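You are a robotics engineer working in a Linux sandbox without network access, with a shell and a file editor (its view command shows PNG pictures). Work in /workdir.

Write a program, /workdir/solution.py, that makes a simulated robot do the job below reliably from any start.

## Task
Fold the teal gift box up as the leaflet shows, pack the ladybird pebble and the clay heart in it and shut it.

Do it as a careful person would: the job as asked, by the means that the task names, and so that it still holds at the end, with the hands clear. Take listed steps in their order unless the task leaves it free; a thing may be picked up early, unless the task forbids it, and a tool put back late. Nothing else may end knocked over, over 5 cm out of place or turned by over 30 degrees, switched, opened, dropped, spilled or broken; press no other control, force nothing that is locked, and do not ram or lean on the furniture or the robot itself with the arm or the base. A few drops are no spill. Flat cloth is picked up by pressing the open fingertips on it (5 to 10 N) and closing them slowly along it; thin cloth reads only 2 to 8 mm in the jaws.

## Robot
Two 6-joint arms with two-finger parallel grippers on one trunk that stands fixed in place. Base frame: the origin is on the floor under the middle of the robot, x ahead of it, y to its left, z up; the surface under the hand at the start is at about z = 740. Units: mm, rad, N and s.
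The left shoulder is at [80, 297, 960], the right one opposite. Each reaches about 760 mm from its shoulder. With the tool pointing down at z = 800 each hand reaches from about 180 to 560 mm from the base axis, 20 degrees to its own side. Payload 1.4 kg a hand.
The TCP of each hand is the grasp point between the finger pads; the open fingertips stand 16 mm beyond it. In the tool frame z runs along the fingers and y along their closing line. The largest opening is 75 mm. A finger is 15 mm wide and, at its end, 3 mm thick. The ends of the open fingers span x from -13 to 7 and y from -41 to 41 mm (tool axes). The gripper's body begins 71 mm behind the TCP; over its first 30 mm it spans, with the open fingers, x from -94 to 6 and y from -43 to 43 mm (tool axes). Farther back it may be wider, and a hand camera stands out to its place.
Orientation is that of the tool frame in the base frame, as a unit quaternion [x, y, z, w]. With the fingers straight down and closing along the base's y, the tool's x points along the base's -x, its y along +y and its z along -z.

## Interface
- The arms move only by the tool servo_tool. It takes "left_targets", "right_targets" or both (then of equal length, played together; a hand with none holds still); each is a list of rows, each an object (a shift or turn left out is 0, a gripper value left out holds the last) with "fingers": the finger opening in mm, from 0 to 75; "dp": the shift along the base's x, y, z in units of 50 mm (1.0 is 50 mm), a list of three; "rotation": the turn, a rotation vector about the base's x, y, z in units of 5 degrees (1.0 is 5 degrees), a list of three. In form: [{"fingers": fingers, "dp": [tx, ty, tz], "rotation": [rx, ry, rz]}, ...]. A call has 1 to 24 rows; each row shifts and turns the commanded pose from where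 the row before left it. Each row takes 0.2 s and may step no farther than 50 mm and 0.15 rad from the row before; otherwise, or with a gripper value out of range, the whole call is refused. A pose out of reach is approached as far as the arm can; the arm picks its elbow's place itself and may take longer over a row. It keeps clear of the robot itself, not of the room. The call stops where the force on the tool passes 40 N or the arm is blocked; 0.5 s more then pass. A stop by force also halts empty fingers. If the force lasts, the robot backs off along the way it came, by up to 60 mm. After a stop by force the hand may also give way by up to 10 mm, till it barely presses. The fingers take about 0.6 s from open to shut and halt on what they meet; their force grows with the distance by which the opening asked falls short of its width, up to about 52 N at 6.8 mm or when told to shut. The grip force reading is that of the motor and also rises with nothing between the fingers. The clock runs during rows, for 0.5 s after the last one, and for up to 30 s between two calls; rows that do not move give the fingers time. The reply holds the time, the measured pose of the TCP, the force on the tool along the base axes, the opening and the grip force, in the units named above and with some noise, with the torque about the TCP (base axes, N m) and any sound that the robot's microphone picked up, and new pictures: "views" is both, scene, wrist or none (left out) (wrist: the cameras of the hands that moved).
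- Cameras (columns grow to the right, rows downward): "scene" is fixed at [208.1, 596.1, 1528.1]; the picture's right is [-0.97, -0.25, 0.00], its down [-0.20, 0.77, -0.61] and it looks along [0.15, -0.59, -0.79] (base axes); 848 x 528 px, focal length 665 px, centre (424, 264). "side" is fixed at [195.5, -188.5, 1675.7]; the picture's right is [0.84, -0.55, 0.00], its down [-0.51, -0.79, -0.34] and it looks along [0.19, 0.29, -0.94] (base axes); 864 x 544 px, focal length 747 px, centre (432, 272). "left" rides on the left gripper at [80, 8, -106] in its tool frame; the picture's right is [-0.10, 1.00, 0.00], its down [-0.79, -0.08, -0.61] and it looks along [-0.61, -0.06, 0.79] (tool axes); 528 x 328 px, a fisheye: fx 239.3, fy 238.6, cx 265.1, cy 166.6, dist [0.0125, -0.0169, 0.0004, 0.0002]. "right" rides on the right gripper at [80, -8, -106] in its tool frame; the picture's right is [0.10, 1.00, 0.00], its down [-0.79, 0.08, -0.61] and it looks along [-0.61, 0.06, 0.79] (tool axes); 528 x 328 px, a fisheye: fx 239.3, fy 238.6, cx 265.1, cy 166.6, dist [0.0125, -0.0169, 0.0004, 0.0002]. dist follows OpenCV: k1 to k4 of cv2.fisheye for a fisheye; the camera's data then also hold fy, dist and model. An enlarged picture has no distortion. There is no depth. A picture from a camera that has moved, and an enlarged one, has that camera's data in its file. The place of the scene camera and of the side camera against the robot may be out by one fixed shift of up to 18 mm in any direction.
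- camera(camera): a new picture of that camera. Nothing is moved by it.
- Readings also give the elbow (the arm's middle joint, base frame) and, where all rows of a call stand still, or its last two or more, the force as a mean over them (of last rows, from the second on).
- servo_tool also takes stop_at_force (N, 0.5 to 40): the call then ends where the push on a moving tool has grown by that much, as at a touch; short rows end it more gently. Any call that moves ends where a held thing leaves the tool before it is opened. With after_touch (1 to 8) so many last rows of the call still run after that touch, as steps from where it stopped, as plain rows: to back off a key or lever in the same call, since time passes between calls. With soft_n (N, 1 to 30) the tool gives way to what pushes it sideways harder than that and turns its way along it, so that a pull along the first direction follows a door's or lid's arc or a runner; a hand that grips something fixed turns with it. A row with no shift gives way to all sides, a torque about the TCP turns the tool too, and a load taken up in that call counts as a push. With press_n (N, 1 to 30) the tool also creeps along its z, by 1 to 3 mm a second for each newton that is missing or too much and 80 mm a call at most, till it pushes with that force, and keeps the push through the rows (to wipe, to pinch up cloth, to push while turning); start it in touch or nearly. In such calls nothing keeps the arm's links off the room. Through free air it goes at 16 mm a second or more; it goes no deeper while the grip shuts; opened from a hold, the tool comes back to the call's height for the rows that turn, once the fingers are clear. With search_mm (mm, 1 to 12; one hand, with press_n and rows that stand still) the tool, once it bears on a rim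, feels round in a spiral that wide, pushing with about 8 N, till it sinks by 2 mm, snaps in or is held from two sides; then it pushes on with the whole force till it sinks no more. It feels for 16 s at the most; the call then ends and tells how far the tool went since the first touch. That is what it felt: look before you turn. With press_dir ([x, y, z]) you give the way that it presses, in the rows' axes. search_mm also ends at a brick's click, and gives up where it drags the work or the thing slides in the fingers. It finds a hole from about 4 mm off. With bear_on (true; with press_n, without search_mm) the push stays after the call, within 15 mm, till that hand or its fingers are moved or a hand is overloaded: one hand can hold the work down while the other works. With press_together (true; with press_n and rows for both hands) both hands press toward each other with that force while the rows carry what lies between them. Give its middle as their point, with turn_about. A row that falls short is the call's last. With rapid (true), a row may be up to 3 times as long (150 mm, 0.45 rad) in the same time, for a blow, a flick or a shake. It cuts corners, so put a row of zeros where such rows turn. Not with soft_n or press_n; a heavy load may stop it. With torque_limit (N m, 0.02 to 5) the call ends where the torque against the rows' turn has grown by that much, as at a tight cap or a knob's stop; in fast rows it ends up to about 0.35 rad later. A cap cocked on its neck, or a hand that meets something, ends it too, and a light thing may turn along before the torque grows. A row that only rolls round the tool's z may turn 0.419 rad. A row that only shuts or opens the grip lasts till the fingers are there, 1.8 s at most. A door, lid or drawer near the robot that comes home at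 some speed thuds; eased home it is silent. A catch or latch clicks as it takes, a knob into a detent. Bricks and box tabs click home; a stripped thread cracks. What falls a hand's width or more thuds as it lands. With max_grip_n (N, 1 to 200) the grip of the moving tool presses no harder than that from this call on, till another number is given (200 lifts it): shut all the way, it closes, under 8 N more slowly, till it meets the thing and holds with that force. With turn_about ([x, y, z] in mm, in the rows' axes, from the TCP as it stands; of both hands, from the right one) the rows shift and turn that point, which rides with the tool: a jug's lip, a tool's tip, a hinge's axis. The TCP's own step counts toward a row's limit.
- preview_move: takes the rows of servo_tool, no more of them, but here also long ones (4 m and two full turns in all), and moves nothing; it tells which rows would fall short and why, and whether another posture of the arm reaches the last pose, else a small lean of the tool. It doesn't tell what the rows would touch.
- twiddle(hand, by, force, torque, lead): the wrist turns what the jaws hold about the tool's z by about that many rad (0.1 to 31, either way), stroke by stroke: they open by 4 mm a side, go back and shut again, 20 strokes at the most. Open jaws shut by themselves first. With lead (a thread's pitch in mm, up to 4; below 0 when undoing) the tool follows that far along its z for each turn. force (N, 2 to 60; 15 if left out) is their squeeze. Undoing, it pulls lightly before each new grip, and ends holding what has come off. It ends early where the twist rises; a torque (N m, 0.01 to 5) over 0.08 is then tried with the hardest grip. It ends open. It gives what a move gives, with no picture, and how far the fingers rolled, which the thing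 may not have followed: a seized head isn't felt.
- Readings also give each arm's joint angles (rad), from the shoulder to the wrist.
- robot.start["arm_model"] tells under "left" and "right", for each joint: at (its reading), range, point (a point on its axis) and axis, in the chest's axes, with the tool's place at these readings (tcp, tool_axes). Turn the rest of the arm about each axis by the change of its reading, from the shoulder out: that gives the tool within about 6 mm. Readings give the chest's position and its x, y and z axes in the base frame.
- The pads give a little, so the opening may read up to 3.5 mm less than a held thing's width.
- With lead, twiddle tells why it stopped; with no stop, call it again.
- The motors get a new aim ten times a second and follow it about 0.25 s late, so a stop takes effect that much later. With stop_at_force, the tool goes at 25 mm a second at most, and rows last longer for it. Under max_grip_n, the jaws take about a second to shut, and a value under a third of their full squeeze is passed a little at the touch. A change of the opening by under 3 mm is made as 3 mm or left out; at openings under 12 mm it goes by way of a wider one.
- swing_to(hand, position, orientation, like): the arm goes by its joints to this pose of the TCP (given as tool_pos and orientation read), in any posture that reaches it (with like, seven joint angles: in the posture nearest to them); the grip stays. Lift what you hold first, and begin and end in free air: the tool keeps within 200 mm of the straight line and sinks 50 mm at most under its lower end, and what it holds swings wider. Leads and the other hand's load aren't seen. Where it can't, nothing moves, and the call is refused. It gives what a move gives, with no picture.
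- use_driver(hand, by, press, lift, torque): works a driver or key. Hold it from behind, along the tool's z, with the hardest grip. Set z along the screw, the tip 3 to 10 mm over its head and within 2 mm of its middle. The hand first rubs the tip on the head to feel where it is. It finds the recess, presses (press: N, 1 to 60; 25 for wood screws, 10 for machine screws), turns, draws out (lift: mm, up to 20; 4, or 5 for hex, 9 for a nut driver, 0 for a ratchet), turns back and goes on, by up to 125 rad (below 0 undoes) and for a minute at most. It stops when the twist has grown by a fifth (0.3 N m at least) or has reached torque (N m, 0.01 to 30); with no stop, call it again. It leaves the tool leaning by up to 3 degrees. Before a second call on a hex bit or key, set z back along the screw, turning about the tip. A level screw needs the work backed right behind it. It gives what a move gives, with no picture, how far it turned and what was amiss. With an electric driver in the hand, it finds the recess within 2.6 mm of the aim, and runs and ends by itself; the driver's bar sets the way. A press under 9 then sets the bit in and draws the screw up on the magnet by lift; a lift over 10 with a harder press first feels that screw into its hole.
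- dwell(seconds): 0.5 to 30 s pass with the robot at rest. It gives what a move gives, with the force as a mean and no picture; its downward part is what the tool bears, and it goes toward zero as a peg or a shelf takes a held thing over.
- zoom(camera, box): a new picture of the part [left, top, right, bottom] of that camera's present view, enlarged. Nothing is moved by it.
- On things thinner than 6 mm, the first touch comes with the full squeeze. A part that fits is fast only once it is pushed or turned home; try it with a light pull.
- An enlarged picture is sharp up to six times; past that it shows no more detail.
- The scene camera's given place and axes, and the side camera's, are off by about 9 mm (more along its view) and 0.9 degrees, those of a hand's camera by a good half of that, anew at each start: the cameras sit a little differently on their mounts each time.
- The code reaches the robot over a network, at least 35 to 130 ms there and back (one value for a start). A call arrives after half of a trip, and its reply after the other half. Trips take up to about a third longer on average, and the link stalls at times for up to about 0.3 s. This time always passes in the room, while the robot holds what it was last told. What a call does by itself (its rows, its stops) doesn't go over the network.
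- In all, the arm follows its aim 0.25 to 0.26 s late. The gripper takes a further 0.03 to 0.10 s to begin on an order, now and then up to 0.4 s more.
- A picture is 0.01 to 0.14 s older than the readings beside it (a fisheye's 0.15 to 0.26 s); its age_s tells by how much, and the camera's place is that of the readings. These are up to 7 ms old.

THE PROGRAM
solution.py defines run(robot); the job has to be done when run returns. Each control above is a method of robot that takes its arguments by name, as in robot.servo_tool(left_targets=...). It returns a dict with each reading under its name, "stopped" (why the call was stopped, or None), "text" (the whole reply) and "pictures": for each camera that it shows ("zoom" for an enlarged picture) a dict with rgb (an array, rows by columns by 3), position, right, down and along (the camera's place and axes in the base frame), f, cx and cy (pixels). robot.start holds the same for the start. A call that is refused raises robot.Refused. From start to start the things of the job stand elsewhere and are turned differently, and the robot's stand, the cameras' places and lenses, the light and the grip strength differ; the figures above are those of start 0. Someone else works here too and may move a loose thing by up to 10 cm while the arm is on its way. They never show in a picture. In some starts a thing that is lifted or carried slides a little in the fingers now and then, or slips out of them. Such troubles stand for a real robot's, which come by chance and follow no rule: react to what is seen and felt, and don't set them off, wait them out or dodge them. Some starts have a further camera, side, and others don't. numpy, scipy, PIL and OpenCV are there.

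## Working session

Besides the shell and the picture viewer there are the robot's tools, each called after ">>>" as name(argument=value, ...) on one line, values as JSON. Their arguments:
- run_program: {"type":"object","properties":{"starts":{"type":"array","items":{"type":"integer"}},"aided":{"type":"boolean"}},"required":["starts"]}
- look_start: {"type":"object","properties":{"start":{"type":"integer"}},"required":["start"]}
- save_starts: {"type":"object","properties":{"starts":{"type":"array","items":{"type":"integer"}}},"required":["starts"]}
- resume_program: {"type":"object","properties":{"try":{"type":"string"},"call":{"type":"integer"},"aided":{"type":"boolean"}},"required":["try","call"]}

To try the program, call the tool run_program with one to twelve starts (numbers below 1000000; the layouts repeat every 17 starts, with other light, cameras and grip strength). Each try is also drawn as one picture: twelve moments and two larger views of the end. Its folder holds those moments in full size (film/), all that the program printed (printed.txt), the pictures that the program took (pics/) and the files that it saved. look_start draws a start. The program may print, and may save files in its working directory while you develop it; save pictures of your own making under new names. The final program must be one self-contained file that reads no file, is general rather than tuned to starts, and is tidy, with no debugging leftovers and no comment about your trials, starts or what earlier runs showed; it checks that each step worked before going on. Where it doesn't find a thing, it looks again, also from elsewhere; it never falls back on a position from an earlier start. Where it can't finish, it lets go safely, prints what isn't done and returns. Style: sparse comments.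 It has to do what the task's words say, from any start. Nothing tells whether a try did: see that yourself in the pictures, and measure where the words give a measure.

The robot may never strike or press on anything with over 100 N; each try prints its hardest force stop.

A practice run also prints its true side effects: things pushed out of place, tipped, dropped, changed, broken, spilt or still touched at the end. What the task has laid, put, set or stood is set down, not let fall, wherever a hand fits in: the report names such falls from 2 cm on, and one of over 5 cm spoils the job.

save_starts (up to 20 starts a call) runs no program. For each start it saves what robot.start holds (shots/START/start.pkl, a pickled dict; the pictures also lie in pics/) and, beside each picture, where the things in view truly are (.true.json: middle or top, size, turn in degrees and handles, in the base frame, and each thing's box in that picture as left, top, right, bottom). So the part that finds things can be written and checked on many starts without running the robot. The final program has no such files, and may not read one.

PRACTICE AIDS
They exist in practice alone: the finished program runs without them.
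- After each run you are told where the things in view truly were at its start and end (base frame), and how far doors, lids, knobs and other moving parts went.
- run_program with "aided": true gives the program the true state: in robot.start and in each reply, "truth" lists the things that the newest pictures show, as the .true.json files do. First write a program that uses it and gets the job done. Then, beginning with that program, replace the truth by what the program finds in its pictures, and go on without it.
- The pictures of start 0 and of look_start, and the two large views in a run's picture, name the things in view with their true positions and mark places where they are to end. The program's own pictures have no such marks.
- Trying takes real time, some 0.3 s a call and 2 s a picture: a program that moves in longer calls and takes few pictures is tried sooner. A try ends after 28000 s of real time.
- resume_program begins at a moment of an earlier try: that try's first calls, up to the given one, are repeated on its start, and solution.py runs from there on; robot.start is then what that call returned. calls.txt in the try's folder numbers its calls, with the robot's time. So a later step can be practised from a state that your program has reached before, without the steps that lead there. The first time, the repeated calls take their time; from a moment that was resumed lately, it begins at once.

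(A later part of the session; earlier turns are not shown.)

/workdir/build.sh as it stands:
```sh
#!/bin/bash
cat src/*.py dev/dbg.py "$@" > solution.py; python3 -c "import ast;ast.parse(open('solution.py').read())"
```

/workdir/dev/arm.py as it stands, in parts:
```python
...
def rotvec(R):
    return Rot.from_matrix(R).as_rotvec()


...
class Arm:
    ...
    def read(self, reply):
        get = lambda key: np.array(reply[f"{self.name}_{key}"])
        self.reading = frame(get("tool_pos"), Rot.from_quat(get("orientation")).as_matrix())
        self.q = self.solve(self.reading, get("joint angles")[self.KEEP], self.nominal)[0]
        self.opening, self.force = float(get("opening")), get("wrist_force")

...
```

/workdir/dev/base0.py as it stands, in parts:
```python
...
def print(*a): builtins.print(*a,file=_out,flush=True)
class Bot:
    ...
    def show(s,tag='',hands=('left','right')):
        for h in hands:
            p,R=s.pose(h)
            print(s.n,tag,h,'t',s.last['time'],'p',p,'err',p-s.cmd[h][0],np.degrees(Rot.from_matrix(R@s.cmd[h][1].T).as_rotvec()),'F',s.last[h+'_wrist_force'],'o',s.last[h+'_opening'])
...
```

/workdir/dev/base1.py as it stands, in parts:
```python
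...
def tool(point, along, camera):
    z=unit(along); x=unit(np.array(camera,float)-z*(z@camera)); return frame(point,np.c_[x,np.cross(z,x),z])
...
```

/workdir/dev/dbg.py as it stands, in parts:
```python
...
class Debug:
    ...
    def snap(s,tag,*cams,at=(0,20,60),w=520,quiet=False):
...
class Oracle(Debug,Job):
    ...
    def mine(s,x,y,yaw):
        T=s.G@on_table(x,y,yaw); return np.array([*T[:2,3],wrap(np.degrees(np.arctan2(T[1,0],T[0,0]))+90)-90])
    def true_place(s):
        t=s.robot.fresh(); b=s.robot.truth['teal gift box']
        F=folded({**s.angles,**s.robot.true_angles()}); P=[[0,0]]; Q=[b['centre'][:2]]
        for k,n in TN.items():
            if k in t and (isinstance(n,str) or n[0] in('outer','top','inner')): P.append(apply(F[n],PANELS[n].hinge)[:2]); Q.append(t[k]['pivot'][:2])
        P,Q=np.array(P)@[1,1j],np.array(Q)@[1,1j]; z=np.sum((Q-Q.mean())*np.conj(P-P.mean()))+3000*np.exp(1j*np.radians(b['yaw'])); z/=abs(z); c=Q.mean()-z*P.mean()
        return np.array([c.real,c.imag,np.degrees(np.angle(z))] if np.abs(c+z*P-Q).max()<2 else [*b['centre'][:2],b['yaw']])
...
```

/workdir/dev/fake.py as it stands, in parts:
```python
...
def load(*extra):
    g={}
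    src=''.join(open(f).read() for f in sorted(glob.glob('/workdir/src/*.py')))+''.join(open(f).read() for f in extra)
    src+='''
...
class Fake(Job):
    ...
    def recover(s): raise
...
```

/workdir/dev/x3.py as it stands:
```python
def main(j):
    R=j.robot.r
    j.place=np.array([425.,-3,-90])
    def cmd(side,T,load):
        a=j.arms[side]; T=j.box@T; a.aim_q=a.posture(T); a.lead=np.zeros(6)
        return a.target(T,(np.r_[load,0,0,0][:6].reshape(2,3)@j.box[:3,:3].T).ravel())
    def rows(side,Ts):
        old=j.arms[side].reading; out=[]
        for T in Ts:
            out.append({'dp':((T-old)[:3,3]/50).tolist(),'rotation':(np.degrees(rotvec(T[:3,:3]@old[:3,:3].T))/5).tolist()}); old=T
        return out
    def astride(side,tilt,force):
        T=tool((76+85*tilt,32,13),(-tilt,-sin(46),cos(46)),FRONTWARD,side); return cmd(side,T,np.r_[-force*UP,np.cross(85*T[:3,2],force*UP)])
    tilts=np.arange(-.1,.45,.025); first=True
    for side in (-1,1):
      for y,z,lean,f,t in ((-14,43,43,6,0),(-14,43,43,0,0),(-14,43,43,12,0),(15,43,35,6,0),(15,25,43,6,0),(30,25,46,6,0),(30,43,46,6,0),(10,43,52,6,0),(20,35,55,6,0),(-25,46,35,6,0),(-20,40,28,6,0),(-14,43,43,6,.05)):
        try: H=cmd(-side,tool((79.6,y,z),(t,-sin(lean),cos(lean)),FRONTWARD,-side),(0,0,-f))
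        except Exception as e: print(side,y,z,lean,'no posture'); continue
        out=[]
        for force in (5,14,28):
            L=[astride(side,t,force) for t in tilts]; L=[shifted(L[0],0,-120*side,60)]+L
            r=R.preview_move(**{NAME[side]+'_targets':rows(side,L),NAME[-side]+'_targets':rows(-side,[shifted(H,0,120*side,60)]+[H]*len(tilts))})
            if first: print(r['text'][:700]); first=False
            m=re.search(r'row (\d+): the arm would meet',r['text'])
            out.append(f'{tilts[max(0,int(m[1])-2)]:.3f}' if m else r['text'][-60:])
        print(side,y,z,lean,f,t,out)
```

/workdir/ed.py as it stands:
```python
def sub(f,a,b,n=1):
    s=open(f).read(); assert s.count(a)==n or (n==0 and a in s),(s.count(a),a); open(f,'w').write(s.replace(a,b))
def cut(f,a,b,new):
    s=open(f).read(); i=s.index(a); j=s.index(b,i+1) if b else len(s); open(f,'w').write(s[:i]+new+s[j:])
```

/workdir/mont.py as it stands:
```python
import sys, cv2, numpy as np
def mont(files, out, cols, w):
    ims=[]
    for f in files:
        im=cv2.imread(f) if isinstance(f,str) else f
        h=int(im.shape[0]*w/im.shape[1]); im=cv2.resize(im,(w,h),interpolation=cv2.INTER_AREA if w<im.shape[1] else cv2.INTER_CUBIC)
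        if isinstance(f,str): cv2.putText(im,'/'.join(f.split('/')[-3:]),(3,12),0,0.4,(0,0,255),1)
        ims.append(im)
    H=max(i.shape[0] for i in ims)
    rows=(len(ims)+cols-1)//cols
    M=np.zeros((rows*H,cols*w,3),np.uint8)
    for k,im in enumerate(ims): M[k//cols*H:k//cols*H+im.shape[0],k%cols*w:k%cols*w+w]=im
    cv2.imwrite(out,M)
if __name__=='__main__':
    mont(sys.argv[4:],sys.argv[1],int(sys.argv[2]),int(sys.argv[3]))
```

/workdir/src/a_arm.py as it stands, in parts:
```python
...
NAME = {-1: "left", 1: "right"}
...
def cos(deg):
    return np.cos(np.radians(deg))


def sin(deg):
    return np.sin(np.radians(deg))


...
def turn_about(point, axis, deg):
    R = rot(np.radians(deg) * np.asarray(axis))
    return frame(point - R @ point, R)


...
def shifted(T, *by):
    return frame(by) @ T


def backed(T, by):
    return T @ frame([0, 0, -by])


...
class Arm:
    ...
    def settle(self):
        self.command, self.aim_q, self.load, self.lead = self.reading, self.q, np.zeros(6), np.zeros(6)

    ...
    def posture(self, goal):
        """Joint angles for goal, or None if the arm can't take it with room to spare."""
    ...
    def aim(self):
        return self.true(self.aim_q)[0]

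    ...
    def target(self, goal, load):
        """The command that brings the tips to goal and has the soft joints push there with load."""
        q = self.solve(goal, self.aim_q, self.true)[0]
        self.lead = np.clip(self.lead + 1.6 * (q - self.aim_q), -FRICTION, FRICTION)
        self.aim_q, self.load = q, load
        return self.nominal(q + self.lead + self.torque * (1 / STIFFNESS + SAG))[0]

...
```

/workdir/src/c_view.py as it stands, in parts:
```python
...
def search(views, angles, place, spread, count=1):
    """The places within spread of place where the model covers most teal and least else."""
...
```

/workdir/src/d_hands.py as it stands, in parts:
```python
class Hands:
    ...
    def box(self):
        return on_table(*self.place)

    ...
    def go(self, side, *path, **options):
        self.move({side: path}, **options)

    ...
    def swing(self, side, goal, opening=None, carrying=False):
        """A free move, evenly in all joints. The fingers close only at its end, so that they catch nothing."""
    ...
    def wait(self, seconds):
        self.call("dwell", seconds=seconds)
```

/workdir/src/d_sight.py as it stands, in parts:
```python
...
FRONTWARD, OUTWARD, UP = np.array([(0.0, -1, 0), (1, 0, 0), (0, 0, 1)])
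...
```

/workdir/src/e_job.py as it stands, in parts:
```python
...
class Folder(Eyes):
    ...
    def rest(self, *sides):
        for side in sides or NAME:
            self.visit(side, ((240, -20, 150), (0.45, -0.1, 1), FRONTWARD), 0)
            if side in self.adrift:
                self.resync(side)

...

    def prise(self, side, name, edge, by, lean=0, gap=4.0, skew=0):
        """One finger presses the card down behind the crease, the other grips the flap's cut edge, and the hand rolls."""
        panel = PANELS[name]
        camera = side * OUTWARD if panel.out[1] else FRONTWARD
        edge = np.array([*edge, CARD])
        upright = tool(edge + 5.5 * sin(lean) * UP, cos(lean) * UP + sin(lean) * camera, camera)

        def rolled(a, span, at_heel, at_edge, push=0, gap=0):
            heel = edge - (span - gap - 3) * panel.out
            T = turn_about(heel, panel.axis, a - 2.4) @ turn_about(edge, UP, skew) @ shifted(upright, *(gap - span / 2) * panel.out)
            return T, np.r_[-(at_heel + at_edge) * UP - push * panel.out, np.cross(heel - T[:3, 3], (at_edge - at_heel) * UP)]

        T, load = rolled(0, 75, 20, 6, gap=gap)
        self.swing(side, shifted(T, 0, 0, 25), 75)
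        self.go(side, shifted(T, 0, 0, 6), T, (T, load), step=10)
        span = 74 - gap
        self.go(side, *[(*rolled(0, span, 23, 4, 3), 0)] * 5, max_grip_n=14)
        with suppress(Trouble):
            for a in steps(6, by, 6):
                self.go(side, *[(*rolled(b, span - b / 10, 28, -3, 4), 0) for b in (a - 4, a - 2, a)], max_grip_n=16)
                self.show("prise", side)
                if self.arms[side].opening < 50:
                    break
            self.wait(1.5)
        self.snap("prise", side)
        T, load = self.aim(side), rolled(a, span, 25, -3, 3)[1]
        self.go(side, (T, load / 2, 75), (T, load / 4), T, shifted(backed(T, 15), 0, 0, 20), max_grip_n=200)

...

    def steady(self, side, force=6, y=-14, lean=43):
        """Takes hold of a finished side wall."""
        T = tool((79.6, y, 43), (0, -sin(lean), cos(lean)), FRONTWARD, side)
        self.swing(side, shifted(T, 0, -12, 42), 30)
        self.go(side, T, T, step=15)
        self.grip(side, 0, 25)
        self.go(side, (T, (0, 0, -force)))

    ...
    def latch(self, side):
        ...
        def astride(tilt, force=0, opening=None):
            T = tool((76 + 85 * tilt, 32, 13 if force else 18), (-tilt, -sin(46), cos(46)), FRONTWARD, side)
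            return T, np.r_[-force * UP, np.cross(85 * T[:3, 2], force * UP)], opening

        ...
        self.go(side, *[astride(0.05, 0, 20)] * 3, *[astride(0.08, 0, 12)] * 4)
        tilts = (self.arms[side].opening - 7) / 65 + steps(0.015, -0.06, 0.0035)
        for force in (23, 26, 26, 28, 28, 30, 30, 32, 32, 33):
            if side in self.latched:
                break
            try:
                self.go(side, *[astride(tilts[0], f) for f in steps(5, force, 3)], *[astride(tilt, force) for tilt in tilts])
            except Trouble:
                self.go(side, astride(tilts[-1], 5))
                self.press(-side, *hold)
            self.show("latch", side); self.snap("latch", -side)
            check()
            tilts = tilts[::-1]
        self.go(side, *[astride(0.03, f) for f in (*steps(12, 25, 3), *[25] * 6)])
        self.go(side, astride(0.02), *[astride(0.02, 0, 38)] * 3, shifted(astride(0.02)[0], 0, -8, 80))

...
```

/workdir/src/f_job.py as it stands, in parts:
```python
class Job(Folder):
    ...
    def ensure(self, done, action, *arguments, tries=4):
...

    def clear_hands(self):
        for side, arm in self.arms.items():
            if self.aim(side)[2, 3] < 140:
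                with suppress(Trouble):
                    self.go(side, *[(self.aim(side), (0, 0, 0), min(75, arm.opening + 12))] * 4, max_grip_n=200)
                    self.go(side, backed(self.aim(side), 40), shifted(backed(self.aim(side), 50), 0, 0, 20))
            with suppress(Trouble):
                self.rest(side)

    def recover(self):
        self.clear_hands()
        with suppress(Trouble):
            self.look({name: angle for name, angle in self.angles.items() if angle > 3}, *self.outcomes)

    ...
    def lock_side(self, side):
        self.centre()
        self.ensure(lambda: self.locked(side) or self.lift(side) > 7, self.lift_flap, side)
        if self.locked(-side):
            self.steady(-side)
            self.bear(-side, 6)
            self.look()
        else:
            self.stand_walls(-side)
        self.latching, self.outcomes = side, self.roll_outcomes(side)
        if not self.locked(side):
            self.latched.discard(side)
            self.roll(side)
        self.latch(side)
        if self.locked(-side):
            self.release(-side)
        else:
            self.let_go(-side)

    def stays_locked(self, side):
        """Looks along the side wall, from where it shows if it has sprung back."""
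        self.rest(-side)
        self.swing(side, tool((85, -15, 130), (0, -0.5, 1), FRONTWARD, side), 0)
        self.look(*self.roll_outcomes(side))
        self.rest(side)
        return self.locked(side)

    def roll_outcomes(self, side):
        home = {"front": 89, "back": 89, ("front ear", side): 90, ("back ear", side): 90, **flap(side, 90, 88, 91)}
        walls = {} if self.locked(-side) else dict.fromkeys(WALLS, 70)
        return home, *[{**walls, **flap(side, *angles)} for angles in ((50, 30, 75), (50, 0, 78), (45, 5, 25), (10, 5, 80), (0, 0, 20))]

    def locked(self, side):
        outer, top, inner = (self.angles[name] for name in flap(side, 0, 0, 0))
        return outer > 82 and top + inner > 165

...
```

```bash
cd /workdir; cat > e_tmp.py <<'EOF'
from ed import *
sub('src/e_job.py','self.go(side, astride(tilts[-1], 5))','self.go(side, astride(0.03, 5))')
cut('src/f_job.py','    def clear_hands(self):','    def recover(self):','''    def clear_hands(self):
        """A hand that can't get out has a second go when the other one has left."""
        turns = list(NAME)
        for side in turns:
            try:
                if self.aim(side)[2, 3] < 140:
                    self.back_out(side)
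                self.rest(side)
            except Trouble:
                if turns.count(side) < 3:
                    turns.append(side)

''')
sub('src/f_job.py','has a second go when','has another go when')
sub('src/e_job.py','''    def prise(self''','''    def back_out(self, side):
        """Opens the fingers and draws them out of whatever they are in, leaning away from the other arm."""
        T = self.aim(side)
        T = turn_about(T[:3, 3], self.box[0, :3], 4 * side) @ T
        self.go(side, *[(T, (0, 0, 0), np.clip(self.arms[side].opening + 12, 38, 75))] * 4, max_grip_n=200)
        self.go(side, backed(T, 40), shifted(backed(T, 50), 0, 0, 20))

    def prise(self''')
sub('src/f_job.py','''            self.steady(-side)
''','''            self.steady(-side, 6, lean=51)
''')
sub('src/e_job.py','def steady(self, side, force=6, y=-14, lean=43)','def steady(self, side, force, y=-14, lean=43)')
EOF
python3 e_tmp.py; rm e_tmp.py; diff -r src bak/src_116; cat t27.py; cat dev/fake.py
```

```text
diff -r src/e_job.py bak/src_116/e_job.py
79,85d78
<     def back_out(self, side):
<         """Opens the fingers and draws them out of whatever they are in, leaning away from the other arm."""
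<         T = self.aim(side)
<         T = turn_about(T[:3, 3], self.box[0, :3], 4 * side) @ T
<         self.go(side, *[(T, (0, 0, 0), np.clip(self.arms[side].opening + 12, 38, 75))] * 4, max_grip_n=200)
<         self.go(side, backed(T, 40), shifted(backed(T, 50), 0, 0, 20))
< 
204c197
<     def steady(self, side, force, y=-14, lean=43):
---
>     def steady(self, side, force=6, y=-14, lean=43):
259c252
<                 self.go(side, astride(0.03, 5))
---
>                 self.go(side, astride(tilts[-1], 5))
diff -r src/f_job.py bak/src_116/f_job.py
25,30c25,30
<         """A hand that can't get out has another go when the other one has left."""
<         turns = list(NAME)
<         for side in turns:
<             try:
<                 if self.aim(side)[2, 3] < 140:
<                     self.back_out(side)
---
>         for side, arm in self.arms.items():
>             if self.aim(side)[2, 3] < 140:
>                 with suppress(Trouble):
>                     self.go(side, *[(self.aim(side), (0, 0, 0), min(75, arm.opening + 12))] * 4, max_grip_n=200)
>                     self.go(side, backed(self.aim(side), 40), shifted(backed(self.aim(side), 50), 0, 0, 20))
>             with suppress(Trouble):
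32,34d31
<             except Trouble:
<                 if turns.count(side) < 3:
<                     turns.append(side)
208c205
<             self.steady(-side, 6, lean=51)
---
>             self.steady(-side)
from t25 import *
import traceback
G=Fake.play.__globals__; G['print']=lambda *a:None
for st in map(int,sys.argv[1:]):
    j,views=survey(st); j.table=Table(views,j.place)
    for it in j.items.values(): j.spot(it,views)
    worst={}; B=j.table.balls
    for a in j.arms.values():
        a.q=a.aim_q
        def tg(goal,load,a=a,f=a.target):
            r=f(goal,load); b=a.balls(a.aim_q,a.opening); d=(norm(b[:,None,:3]-B[:,:3],axis=-1)-B[:,3]).min(1)-b[:,3]
            fr=sys._getframe(1)
            while fr.f_code.co_name in('move','go','swing','<listcomp>','visit'): fr=fr.f_back
            k=fr.f_code.co_name+a.name[0]; worst[k]=min(worst.get(k,(999,0)),(round(d.min()),int(d.argmin()))); return r
        a.target=tg
    j.spot=lambda *a:True; j.view=lambda *a:None
    def carry(item,side,s,e,h,f=j.carry):
        Y=inv(s)@on_table(*item.place); f(item,side,s,e,h); E=e@Y; item.place=np.r_[E[:2,3],np.degrees(np.arctan2(E[1,0],E[0,0]))]; log.append(f'{item.name[:4]}{"?RL"[side]}{np.degrees(np.arccos(-s[2,2])):.0f}>{item.place[:2].round()}')
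    j.carry=carry; log=[]
    try:
        for side in NAME:
            for l in LOOKOUTS:
                t=j.table; j.table=None; j.visit(side,l,75); j.table=t
        worst={'S'+k:v for k,v in worst.items()}
        for f in Job.STEPS: f(j)
    except Exception as e: print('  FAIL',[x.name for x in traceback.extract_tb(e.__traceback__)][1:],e)
    print(st,j.station,j.outset,*log,{k:v for k,v in worst.items() if v[0]<25})
import pickle,glob,sys
def load(*extra):
    g={}
    src=''.join(open(f).read() for f in sorted(glob.glob('/workdir/src/*.py')))+''.join(open(f).read() for f in extra)
    src+='''
import pickle
np.set_printoptions(precision=1, suppress=True, linewidth=200)
def short(k): return k if isinstance(k,str) else ''.join(w[0] for w in k[0].split())+'?RL'[k[1]]
class FR:
    start=pickle.load(open('/workdir/shots/7/start.pkl','rb'))
class Fake(Job):
    trace=0
    def play(s,rows,*a,**kw):
        for h,r in rows.items():
            a=s.arms[h]; a.q=a.aim_q
            for x in r: a.opening=a.opening if x[1] is None else x[1]
        s.rows=getattr(s,'rows',0)+max(map(len,rows.values()))
    def wait(s,t): pass
    def show(s,*a): pass
    def note(s,*a): print(*a)
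    def snap(s,*a,**k): pass
    def look(s,*a,**k): s.angles={**s.angles,**(a[0] if a else {})}
    def bear(s,*a): pass
    def latch(s,h): s.latched.add(h); super().latch(h)
    def resync(s,*a): pass
    def grip(s,side,o,force=0): s.arms[side].opening=40 if force==24 else o
    def recover(s): raise
    def mark(s,*a): pass
    def packed(s,i): return norm(i.place[:2]-s.place[:2])<50
    def report(s,side,T,opening=0,angles=None,tag='',n=4):
        arm=s.arms[side]; G=s.box@T; out=apply(G,[-45,0,-182])-arm.point[0]
        q,miss=arm.solve(G,np.array([-np.arctan2(out[1],out[0]),.8,1.5,.8,1.57,0]),arm.true)
        b=arm.balls(q,opening); P=b[:,:3]; o=s.arms[-side]; ob=o.balls(o.aim_q,o.opening); F=folded({**s.angles,**(angles or {})})
        G_={short(k):p.distance(apply(inv(s.box@F[k]),P))-1.5 for k,p in PANELS.items()}
        G_['table']=P[:,2]-TABLE; G_['plat']=np.maximum(P[:,0]-170,P[:,2]-900); G_['ARM']=(norm(P[:,None]-ob[:,:3],axis=-1)-ob[:,3]).min(-1)
        L=sorted(((v-b[:,3]).min(),k,(v-b[:,3]).argmin()) for k,v in G_.items())
        print(tag,T[:3,3].round(),'ok' if arm.posture(G) is not None else 'NO',f'miss {miss:.0f}',np.degrees(q).round(),' '.join(f'{k}:{d:.0f}({i})' for d,k,i in L[:n]))
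def fake():
    j=Fake(FR)
    j.place=STATION.copy()
    if 'STATE' in globals():
        j.place=np.array(STATE['place']); j.angles=dict(STATE['angles'])
        for h,a in j.arms.items():
            for k,v in STATE['arms'][h].items(): setattr(a,k,np.array(v))
            a.load=np.r_[a.load,0,0,0][:6]; a.q=a.aim_q; a.opening=0
    return j
'''
    exec(compile(src,'all','exec'),g); return g
```

```bash
cd /workdir; cat > e_tmp.py <<'EOF'
from ed import *
cut('src/f_job.py','    def clear_hands(self):','    def recover(self):','''    def clear_hands(self):
        """A hand that can't get out has another go when the other one has left."""
        clear = set()
        for careful, side in product((True, True, False), NAME):
            if side not in clear:
                with suppress(Trouble):
                    if careful and self.aim(side)[2, 3] < 140:
                        self.back_out(side)
                    self.rest(side)
                    clear.add(side)

''')
import glob,pickle,zlib,base64,numpy as np
C=[]
for f in sorted(glob.glob('runs/11[17]*/mark_turn_ears.txt')):
    g={}; exec(open(f).read(),g); st=pickle.loads(zlib.decompress(base64.b64decode(g['STATE'])))
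    C.append((f.split('/')[1][4:],np.round(st['job']['place'],1).tolist(),[np.round(st['arms'][h]['errors'],4).tolist() for h in (-1,1)]))
    print(C[-1][:2])
open('dev/x3.py','w').write(f'CAL={C}\n'+'''
def main(j):
    R=j.robot.r
    def cmd(side,T,load):
        a=j.arms[side]; T=j.box@T; a.aim_q=a.posture(T); a.lead=np.zeros(6)
        return a.target(T,(np.r_[load,0,0,0][:6].reshape(2,3)@j.box[:3,:3].T).ravel())
    def rows(side,Ts):
        old=j.arms[side].reading; out=[]
        for T in Ts:
            out.append({'dp':((T-old)[:3,3]/50).tolist(),'rotation':(np.degrees(rotvec(T[:3,:3]@old[:3,:3].T))/5).tolist()}); old=T
        return out
    def astride(side,tilt,force):
        T=tool((76+85*tilt,32,13 if force else 18),(-tilt,-sin(46),cos(46)),FRONTWARD,side); return cmd(side,T,np.r_[-force*UP,np.cross(85*T[:3,2],force*UP)])
    j.place=np.array([425.,-3,-90])
    for side in NAME: j.rest(side)
    for side in NAME: j.swing(side,tool((150,0,120),(0,-sin(44),cos(44)),FRONTWARD,side),10)
    ds=np.arange(-12,55,3); side=-1
    for y,z,lean,f,t in ((-14,43,43,6,0),(-14,43,43,0,0),(-14,43,43,12,0),(15,43,35,6,0),(-5,43,52,6,0),(5,43,55,6,0),(-20,40,28,6,0),(10,40,20,6,0),(0,35,47,6,0),(-14,43,43,6,.03)):
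      for tilt,force in ((.08,0),(.105,5),(.105,25)):
        out=[]
        for name,place,E in CAL:
            j.place=np.array(place)
            for h,e in zip((-1,1),E): j.arms[h].errors=np.array(e)
            try: H=cmd(-side,tool((79.6,y,z),(t,-sin(lean),cos(lean)),FRONTWARD,-side),(0,0,-f))
            except Exception as e: out.append(' --'); continue
            A=astride(side,tilt,force); L=[shifted(A,0,60,0)]+[shifted(A,0,-d,0) for d in ds]
            r=R.preview_move(**{NAME[side]+'_targets':rows(side,L),NAME[-side]+'_targets':rows(-side,[H]*len(L))})
            m=re.search(r'row (\\d+): the arm would meet',r['text'])
            out.append(f'{ds[max(0,int(m[1])-2)]:3d}' if m else ' 99' if 'every row' in r['text'] else '  ?')
        print(f'{str((y,z,lean,f,t)):24s}{tilt:6.3f}{force:3d}',*out)
''')
EOF
python3 e_tmp.py; rm e_tmp.py; ./build.sh dev/x3.py
```

```text
('start17', [418.2, -1.4, -88.3])
('start18', [421.7, -0.5, -90.0])
('start20', [418.4, 1.0, -90.0])
('start21', [419.6, -0.9, -87.9])
('start22', [418.2, 0.2, -90.0])
('start24', [415.9, -1.2, -91.3])
('start25', [416.6, -32.4, -88.5])
('start27', [422.2, -20.3, 269.9])
('start28', [421.9, -1.6, -89.0])
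('start33', [421.6, -0.8, -89.8])
('start36', [419.4, -1.0, -88.9])
```

>>> run_program(starts=[36], aided=true)

```text
start 36: the program ran to its end; ended at 33 s after 334 calls; force stops 0; side effects: none; picture: runs/123_start36/film.png
truly, at the start (base frame, mm): teal gift box middle [276.0, 8.0, 741.0], turned -94.0 degrees; ladybird pebble middle [392.0, 143.0, 751.0], turned 69.0 degrees; teal gift box inside top [280.0, 8.0, 743.0], turned -94.0 degrees; clay heart middle [447.0, -345.0, 748.0], turned -122.0 degrees; teal gift box right wall top middle [266.0, -139.0, 741.0], turned to -0.0 degrees (shut 90.0, open 0.0); teal gift box right outer wall middle [268.0, -106.0, 741.0], turned to -0.0 degrees (shut 90.0, open 0.0); teal gift box right inner wall middle [263.0, -172.0, 741.0], turned to -0.0 degrees (shut 90.0, open 0.0); teal gift box right back ear middle [347.0, -99.0, 741.0], turned to 0.0 degrees (shut 90.0, open 0.0); teal gift box left outer wall middle [284.0, 122.0, 741.0], turned to -0.0 degrees (shut 90.0, open 0.0); teal gift box left front ear middle [205.0, 115.0, 741.0], turned to -0.0 degrees (shut 90.0, open 0.0); teal gift box left wall top middle [287.0, 156.0, 741.0], turned to -0.0 degrees (shut 90.0, open 0.0); teal gift box right front ear middle [191.0, -87.0, 741.0], turned to -0.0 degrees (shut 90.0, open 0.0); teal gift box right lid wing middle [426.0, -97.0, 741.0], turned to 0.0 degrees (shut 90.0, open 0.0); teal gift box front wall middle [197.0, 14.0, 741.0], turned to 0.0 degrees (shut 90.0, open 0.0); teal gift box left inner wall middle [289.0, 188.0, 741.0], turned to -0.0 degrees (shut 90.0, open 0.0); teal gift box left back ear middle [361.0, 104.0, 741.0], turned to 0.0 degrees (shut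 90.0, open 0.0)
truly, at the end (base frame, mm): teal gift box middle [276.0, 8.0, 741.0], turned -94.0 degrees; ladybird pebble middle [392.0, 143.0, 751.0], turned 69.0 degrees; teal gift box inside top [280.0, 8.0, 743.0], turned -94.0 degrees; clay heart middle [447.0, -345.0, 748.0], turned -122.0 degrees; teal gift box left lid wing middle [440.0, 91.0, 741.0], turned to 0.0 degrees (shut 90.0, open 0.0); teal gift box left back ear middle [361.0, 104.0, 741.0], turned to 0.0 degrees (shut 90.0, open 0.0); teal gift box right lid wing middle [426.0, -97.0, 741.0], turned to 0.0 degrees (shut 90.0, open 0.0); teal gift box right back ear middle [347.0, -99.0, 741.0], turned to 0.0 degrees (shut 90.0, open 0.0); teal gift box left wall top middle [287.0, 156.0, 741.0], turned to -0.0 degrees (shut 90.0, open 0.0); teal gift box left inner wall middle [289.0, 188.0, 741.0], turned to -0.0 degrees (shut 90.0, open 0.0); teal gift box left outer wall middle [284.0, 122.0, 741.0], turned to -0.0 degrees (shut 90.0, open 0.0); teal gift box lid middle [433.0, -3.0, 741.0], turned to -0.0 degrees (shut 90.0, open 0.0); teal gift box right wall top middle [266.0, -139.0, 741.0], turned to -0.0 degrees (shut 90.0, open 0.0); teal gift box right inner wall middle [263.0, -172.0, 741.0], turned to -0.0 degrees (shut 90.0, open 0.0); teal gift box back wall middle [356.0, 2.0, 741.0], turned to -0.0 degrees (shut 90.0, open 0.0); teal gift box right outer wall middle [268.0, -106.0, 741.0], turned to -0.0 degrees (shut 90.0, open 0.0)
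truly, parts that move: teal gift box right wall top turns from 90 (shut) to 0 (open) degrees: -0 at the start, -0 to -0 on the way, -0 at the end; teal gift box right outer wall turns from 90 (shut) to 0 (open) degrees: -0 at the start, -0 to -0 on the way, -0 at the end; teal gift box right inner wall turns from 90 (shut) to 0 (open) degrees: -0 at the start, -0 to -0 on the way, -0 at the end; teal gift box right back ear turns from 90 (shut) to 0 (open) degrees: 0 at the start, 0 to 0 on the way, 0 at the end; teal gift box left outer wall turns from 90 (shut) to 0 (open) degrees: -0 at the start, -0 to -0 on the way, -0 at the end; teal gift box left front ear turns from 90 (shut) to 0 (open) degrees: -0 at the start, -0 to -0 on the way, -0 at the end; teal gift box left wall top turns from 90 (shut) to 0 (open) degrees: -0 at the start, -0 to -0 on the way, -0 at the end; teal gift box right front ear turns from 90 (shut) to 0 (open) degrees: -0 at the start, -0 to -0 on the way, -0 at the end
```

```bash
cd /workdir; cp bak/solution_116.py solution.py; cut -c1-200 runs/123_start36/out.txt
```

```text
(-14, 43, 43, 6, 0)      0.080  0  24  30  36  36  24  33  30  30  45  21   3
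(-14, 43, 43, 6, 0)      0.105  5  24  27  33  36  24  30  33  30  45  12  -3
(-14, 43, 43, 6, 0)      0.105 25  48  54  51  54  42  45  48  51  99  54  39
(-14, 43, 43, 0, 0)      0.080  0  21  24  30  36  21  27  30  24  42   6  -9
(-14, 43, 43, 0, 0)      0.105  5  33  30  30  27  24  27  18  30  36  18   6
(-14, 43, 43, 0, 0)      0.105 25  45  48  45  51  39  45  42  45  54  45  33
(-14, 43, 43, 12, 0)     0.080  0  39  45  48  48  36  42  39  42  99  39  21
(-14, 43, 43, 12, 0)     0.105  5  33  39  45  45  30  39  36  36  54  27  12
(-14, 43, 43, 12, 0)     0.105 25  51  99  99  99  45  51  51  54  99  48  36
(15, 43, 35, 6, 0)       0.080  0  21   9  15  18   3   0  15   6  21  21   6
(15, 43, 35, 6, 0)       0.105  5  33  21  27  30  15  15  27  18  33  30  12
(15, 43, 35, 6, 0)       0.105 25  99  99  51  54  48  51  45  51  99  99  51
(-5, 43, 52, 6, 0)       0.080  0  45  45  54  99  42  45  54  48  99  36  21
(-5, 43, 52, 6, 0)       0.105  5  42  45  54  54  42  48  54  48  99  30  15
(-5, 43, 52, 6, 0)       0.105 25  45  54  51  54  42  45  51  51  99  51  36
(5, 43, 55, 6, 0)        0.080  0  45  45  54  99  42  48  99  48  99  36  21
(5, 43, 55, 6, 0)        0.105  5  42  45  54  99  42  48  54  48  99  30  15
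(5, 43, 55, 6, 0)        0.105 25  45  54  51  54  42  45  48  51  99  54  39
(-20, 40, 28, 6, 0)      0.080  0  12   0   6   9  -6  -3   9  -3  12  12  -6
(-20, 40, 28, 6, 0)      0.105  5  27  12  21  24   9   6  24  12  27  21   6
(-20, 40, 28, 6, 0)      0.105 25  51  54  51  54  45  45  45  48  99  99  42
(10, 40, 20, 6, 0)       0.080  0  48  39  45  45  36  27  33  33  48  48  33
(10, 40, 20, 6, 0)       0.105  5  51  45  45  45  36  36  36  36  51  54  39
(10, 40, 20, 6, 0)       0.105 25  99  99  99  99  99  54  99  99  99  99  99
(0, 35, 47, 6, 0)        0.080  0  27  30  36  36  27  33  30  30  45  24   6
(0, 35, 47, 6, 0)        0.105  5  24  27  33  36  24  30  30  27  42  15   0
(0, 35, 47, 6, 0)        0.105 25  48  54  51  51  42  45  45  48  99  99  45
(-14, 43, 43, 6, 0.03)   0.080  0  30  36  42  42  30  39  36  36  51  27   9
(-14, 43, 43, 6, 0.03)   0.105  5  30  33  42  45  30  39  42  36  51  18   3
(-14, 43, 43, 6, 0.03)   0.105 25  51  99  99  99  48  51  54  54  99  99  42
```

```bash
cd /workdir; python3 - <<'EOF'
from ed import *
sub('src/f_job.py','self.steady(-side, 6, lean=51)','self.steady(-side, 6, -5, 52)')
EOF
timeout 570 python3 t27.py 2 8 10 2>&1 | cut -c1-250
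cat > dev/x3.py <<'EOF'
def main(j):
    j.wait(0.5); j.snap('a')
    for a in j.arms.values(): a.settle()
    j.bearing=None; j.adrift=set(NAME)
    j.place=j.mine(*j.true_place()); j.show('a',-1,1)
    j.latching=-1; j.outcomes=j.roll_outcomes(-1)
    j.recover(); j.show('b',-1,1); j.snap('b')
    j.ensure(lambda: j.locked(-1) and j.stays_locked(-1), j.lock_side, -1)
    j.latching=None
    j.ensure(lambda: j.latching and j.stays_locked(1), j.lock_side, 1)
    j.snap('end')
EOF
./build.sh runs/117_start36/mark_lockright1.txt dev/x3.py
```

```text
2 [420.   0. -90.] [340.  10. -90.] ladyL0>[520. 250.] clayR0>[ 506. -296.] ladyL32>[429.  24.] clayR32>[427. -23.] {}
8 [410. -40. -90.] [280. -80. -90.] ladyL0>[500. 210.] clayR0>[ 504. -334.] ladyL32>[419.  -8.] clayR32>[421. -65.] {'carryl': (10, 30), 'fold_earl': (1, 22), 'fold_wingl': (21, 6)}
10 [420. -20. -90.] [350. -40. -90.] ladyL0>[570. 220.] clayR0>[ 506. -326.] ladyL32>[429.  11.] clayR32>[427. -35.] {}
```

>>> resume_program(try="116_start36", call=368, aided=true)

```text
start 36: the program ran to its end; ended at 860 s after 108 calls; force stops 2, the hardest at 41 N; side effects: gift box left side is still touched; gift box left inner is still touched; picture: runs/124_start36/film.png
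truly, at the start (base frame, mm): teal gift box middle [276.0, 8.0, 741.0], turned -94.0 degrees; ladybird pebble middle [392.0, 143.0, 751.0], turned 69.0 degrees; teal gift box inside top [280.0, 8.0, 743.0], turned -94.0 degrees; clay heart middle [447.0, -345.0, 748.0], turned -122.0 degrees; teal gift box right wall top middle [266.0, -139.0, 741.0], turned to -0.0 degrees (shut 90.0, open 0.0); teal gift box right outer wall middle [268.0, -106.0, 741.0], turned to -0.0 degrees (shut 90.0, open 0.0); teal gift box right inner wall middle [263.0, -172.0, 741.0], turned to -0.0 degrees (shut 90.0, open 0.0); teal gift box right back ear middle [347.0, -99.0, 741.0], turned to 0.0 degrees (shut 90.0, open 0.0); teal gift box left outer wall middle [284.0, 122.0, 741.0], turned to -0.0 degrees (shut 90.0, open 0.0); teal gift box left front ear middle [205.0, 115.0, 741.0], turned to -0.0 degrees (shut 90.0, open 0.0); teal gift box left wall top middle [287.0, 156.0, 741.0], turned to -0.0 degrees (shut 90.0, open 0.0); teal gift box right front ear middle [191.0, -87.0, 741.0], turned to -0.0 degrees (shut 90.0, open 0.0); teal gift box right lid wing middle [426.0, -97.0, 741.0], turned to 0.0 degrees (shut 90.0, open 0.0); teal gift box front wall middle [197.0, 14.0, 741.0], turned to 0.0 degrees (shut 90.0, open 0.0); teal gift box left inner wall middle [289.0, 188.0, 741.0], turned to -0.0 degrees (shut 90.0, open 0.0); teal gift box left back ear middle [361.0, 104.0, 741.0], turned to 0.0 degrees (shut 90.0, open 0.0)
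truly, at the end (base frame, mm): teal gift box middle [296.0, 195.0, 932.0], turned -180.0 degrees; ladybird pebble middle [523.0, 246.0, 751.0], turned 147.0 degrees; clay heart middle [505.0, -299.0, 748.0], turned 166.0 degrees; teal gift box left outer wall middle [379.0, 176.0, 955.0], turned to 90.4 degrees (shut 90.0, open 0.0); teal gift box left inner wall middle [373.0, 173.0, 958.0], turned to 119.4 degrees (shut 90.0, open 0.0); teal gift box left front ear middle [376.0, 198.0, 972.0], turned to 89.9 degrees (shut 90.0, open 0.0); teal gift box left back ear middle [376.0, 155.0, 936.0], turned to 89.9 degrees (shut 90.0, open 0.0); teal gift box left wall top middle [377.0, 155.0, 980.0], turned to 60.2 degrees (shut 90.0, open 0.0); teal gift box front wall middle [296.0, 214.0, 987.0], turned to 88.3 degrees (shut 90.0, open 0.0); teal gift box back wall middle [296.0, 137.0, 924.0], turned to 89.0 degrees (shut 90.0, open 0.0); teal gift box left lid wing middle [391.0, 86.0, 981.0], turned to -1.4 degrees (shut 90.0, open 0.0); teal gift box lid middle [297.0, 86.0, 983.0], turned to -0.7 degrees (shut 90.0, open 0.0); teal gift box right inner wall middle [220.0, 174.0, 957.0], turned to 88.9 degrees (shut 90.0, open 0.0); teal gift box right front ear middle [216.0, 197.0, 974.0], turned to 89.4 degrees (shut 90.0, open 0.0); teal gift box right outer wall middle [213.0, 174.0, 957.0], turned to 89.5 degrees (shut 90.0, open 0.0); teal gift box right back ear middle [216.0, 154.0, 938.0], turned to 89.4 degrees (shut 90.0, open 0.0)
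truly, parts that move: teal gift box right wall top turns from 90 (shut) to 0 (open) degrees: -0 at the start, -0 to 92.9 on the way, 90.5 at the end; teal gift box right outer wall turns from 90 (shut) to 0 (open) degrees: -0 at the start, -0.1 to 90.5 on the way, 89.5 at the end; teal gift box right inner wall turns from 90 (shut) to 0 (open) degrees: -0 at the start, -0 to 139.1 on the way, 88.9 at the end; teal gift box right back ear turns from 90 (shut) to 0 (open) degrees: 0 at the start, -0.8 to 162.3 on the way, 89.4 at the end; teal gift box left outer wall turns from 90 (shut) to 0 (open) degrees: -0 at the start, -1.2 to 90.5 on the way, 90.4 at the end; teal gift box left front ear turns from 90 (shut) to 0 (open) degrees: -0 at the start, -0 to 171.3 on the way, 89.9 at the end; teal gift box left wall top turns from 90 (shut) to 0 (open) degrees: -0 at the start, -0.3 to 71 on the way, 60.2 at the end; teal gift box right front ear turns from 90 (shut) to 0 (open) degrees: -0 at the start, -0 to 171.8 on the way, 89.4 at the end
```

```bash
cd /workdir; cp bak/solution_116.py solution.py; cut -c1-220 runs/124_start36/out.txt; ls runs/124_start36
```

```text
342   a [430.0, -10.0, 742.0] -90.0 0 feL=90 beL=90 oL=90 tL=71 iL=109 tR=92 iR=89
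   # 342 a L p [-80.7  31.7  13.4] err [0. 0. 0.] F [-2.1  0.3  8.3] o 12.9 g 5.1
   # 342 a R p [ 78.3 -14.4  44.5] err [0. 0. 0.] F [1.9 0.9 2.7] o 9.0 g 26.7
  >> 344 left hand out of reach, approached as far as the arm can: row 3 (row 3: the arm would meet the other arm; short by 7.0 mm and 0.0 rad)
364 recover [ 290.   195.8 -179.4] tilt 40 feL=90 beL=90 oL=90 tL=59 iL=121 iR=89 | err [137.  157.8  90.1] lid=2 feL=10 beL=8 oL=-90 tL=-59 iL=-97 iR=2 sh 0.02 FAIL BAD
   # 364 b L p [-197.   -54.2  198.3] err [ 0.1  0.7 -1.6] F [ 0.5  2.1 -1.4] o 8.4 g 54.1
   # 364 b R p [182.5 -59.3 200.7] err [-0.4 -0.3  0.7] F [-0.  -0.1 -0.6] o 0.0 g 39.8
365   b [295.0, 194.0, 933.0] -180.0 40 feL=90 beL=90 oL=90 tL=59 iL=121 iR=89
381 lock_side [ 290.   195.8 -179.4] tilt 40 feL=90 beL=90 oL=90 tL=59 iL=120 iR=89 | err [137.  157.8  90.1] lid=2 feL=10 beL=8 oL=-90 tL=-59 iL=-97 iR=2 sh 0.05 FAIL BAD
trouble: the box isn't to be made out
398 recover [ 291.   195.8 -179.4] tilt 40 feL=90 beL=90 oL=90 tL=60 iL=120 iR=89 | err [136.  157.8  90.1] lid=2 feL=10 beL=8 oL=-90 tL=-60 iL=-96 iR=2 sh 0.03 FAIL BAD
414 lock_side [ 290.   195.8 -179.4] tilt 40 feL=90 beL=90 oL=90 tL=60 iL=120 iR=89 | err [137.  157.8  90.1] lid=2 feL=10 beL=8 oL=-90 tL=-60 iL=-96 iR=2 sh 0.06 FAIL BAD
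trouble: the box isn't to be made out
431 recover [ 291.   196.8 -179.4] tilt 40 feL=90 beL=90 oL=90 tL=60 iL=120 iR=89 | err [136.  156.8  90.1] lid=2 feL=10 beL=8 oL=-90 tL=-60 iL=-96 iR=2 sh 0.02 FAIL BAD
447 lock_side [ 291.   196.8 -179.4] tilt 40 feL=90 beL=90 oL=90 tL=60 iL=119 iR=89 | err [136.  156.8  90.1] lid=2 feL=10 beL=8 oL=-90 tL=-60 iL=-96 iR=2 sh 0.05 FAIL BAD
trouble: the box isn't to be made out
ABORT
calls.txt
film
film.png
log.pkl
looks.pkl
out.txt
p342_a.jpg
p364_recover.jpg
p365_b.jpg
p381_lock_side.jpg
p398_recover.jpg
p414_lock_side.jpg
p431_recover.jpg
p447_lock_side.jpg
pics
printed.txt
solution.py
```

```bash
cd /workdir; cat > t33.py <<'EOF'
import pickle,sys,numpy as np
np.set_printoptions(precision=0,suppress=True,linewidth=200)
L=pickle.load(open(f'runs/{sys.argv[1]}/log.pkl','rb'))
for e in L:
    r=e['r']
    if int(sys.argv[2])<=e['n']<=int(sys.argv[3]):
        b=[(t['centre'],t['yaw'],t['tilt']) for t in r.get('truth',[]) if t['name']=='teal gift box']
        if 'left_tool_pos' in r: print(e['n'],e['name'][:5],r['time'],*[f"| {np.array(r[h+'_tool_pos'])} F{np.array(r[h+'_wrist_force'])} o{r[h+'_opening']} g{r[h+'_gripper_force']}" for h in ('left','right')],'STOP' if r['stopped'] else '',*b)
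        else: print(e['n'],e['name'],*b)
EOF
python3 t33.py 124_start36 340 364; rm -f v/m.png; python3 mont.py v/m.png 2 520 runs/124_start36/p342_a.jpg runs/124_start36/p365_b.jpg; ls runs/124_start36/pics | head
```

```text
340 dwell 719.7 | [448.  58. 776.] F[0. 2. 8.] o12.9 g5.1 | [407. -87. 796.] F[ 1. -2.  3.] o9.0 g26.7  ([430.0, -10.0, 742.0], -90.0, 0)
341 camera ([430.0, -10.0, 742.0], -90.0, 0)
342 zoom ([430.0, -10.0, 742.0], -90.0, 0)
343 servo 721.2 | [450.  52. 777.] F[ 2. -5.  7.] o37.5 g0.0 | [406. -84. 795.] F[ 1. -1.  4.] o9.0 g27.3  ([428.0, -6.0, 742.0], -90.0, 0)
344 servo 722.4 | [399.  72. 780.] F[ 5. -3. -2.] o37.8 g0.6 | [402. -75. 795.] F[-3. -1.  5.] o9.2 g26.9  ([414.0, 8.0, 742.0], -85.0, 0)
345 servo 723.8 | [397.  73. 779.] F[ 4. -2. -2.] o37.8 g0.2 | [394. -84. 784.] F[2. 3. 0.] o38.1 g0.0  ([413.0, 10.0, 742.0], -84.0, 1)
346 servo 725.1 | [390.  75. 775.] F[ 2. -2. -1.] o37.8 g0.7 | [351. -94. 832.] F[ 1. -2. -3.] o38.1 g0.1  ([391.0, 15.0, 741.0], -96.0, 0)
347 servo 728.0 | [389.  76. 775.] F[ 2. -2. -2.] o37.8 g0.4 | [ 360. -251.  886.] F[-4.  1. -0.] o0.0 g39.2  ([391.0, 16.0, 741.0], -95.0, 0)
348 swing 728.7 | [389.  76. 775.] F[ 2. -2. -2.] o37.8 g0.5 | [ 377. -248.  896.] F[-3.  1. -2.] o0.0 g39.5  ([391.0, 16.0, 742.0], -95.0, 0)
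349 servo 730.1 | [384.  81. 773.] F[ 2. -3. -2.] o49.8 g0.7 | [ 378. -248.  896.] F[-1.  0. -3.] o0.0 g39.7  ([389.0, 26.0, 741.0], -93.0, 0)
350 servo 731.5 | [349.  81. 828.] F[ 2.  1. -4.] o50.1 g1.7 | [ 378. -248.  896.] F[-0. -0. -2.] o0.0 g39.4  ([356.0, 36.0, 784.0], -92.0, 9)
351 servo 734.3 | [372. 253. 898.] F[-4. -1. -1.] o8.4 g54.2 | [ 378. -248.  896.] F[-0.  1. -2.] o0.0 g39.5  ([362.0, 171.0, 912.0], -93.0, 42)
352 swing 735.1 | [382. 246. 902.] F[-3. -0. -0.] o8.4 g53.8 | [ 378. -248.  896.] F[-0.  0. -2.] o0.0 g39.7  ([376.0, 166.0, 917.0], -90.0, 42)
353 dwell 736.2 | [382. 246. 902.] F[-4.  0. -1.] o8.4 g54.1 | [ 378. -248.  896.] F[-0.  0. -2.] o0.0 g39.6  ([376.0, 166.0, 917.0], -90.0, 42)
354 zoom ([376.0, 166.0, 917.0], -90.0, 42)
355 zoom ([376.0, 166.0, 917.0], -90.0, 42)
356 dwell 740.2 | [382. 246. 902.] F[-3. -1. -1.] o8.4 g53.8 | [ 378. -248.  896.] F[-1. -0. -2.] o0.0 g39.1  ([376.0, 166.0, 917.0], -90.0, 42)
357 camera ([376.0, 166.0, 917.0], -90.0, 42)
358 camera ([376.0, 166.0, 917.0], -90.0, 42)
359 servo 749.6 | [377. 180. 957.] F[-2.  2. -4.] o8.4 g54.6 | [ 378. -248.  896.] F[-2.  0. -3.] o0.0 g39.4  ([295.0, 194.0, 933.0], -180.0, 40)
360 servo 753.6 | [377. 180. 958.] F[ 1. -1. -1.] o8.4 g54.1 | [ 374. -190.  957.] F[3. 1. 0.] o0.0 g39.3  ([295.0, 194.0, 933.0], -180.0, 40)
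361 dwell 754.7 | [377. 180. 958.] F[ 2. -0. -1.] o8.4 g54.1 | [ 374. -190.  957.] F[-0.  0. -1.] o0.0 g39.8  ([295.0, 194.0, 933.0], -180.0, 40)
362 camera ([295.0, 194.0, 933.0], -180.0, 40)
363 camera ([295.0, 194.0, 933.0], -180.0, 40)
364 zoom ([295.0, 194.0, 933.0], -180.0, 40)
418_scene.json
418_scene.png
419_zoom.json
419_zoom.png
431_zoom.json
431_zoom.png
432_zoom.json
432_zoom.png
434_left.json
434_left.png
```

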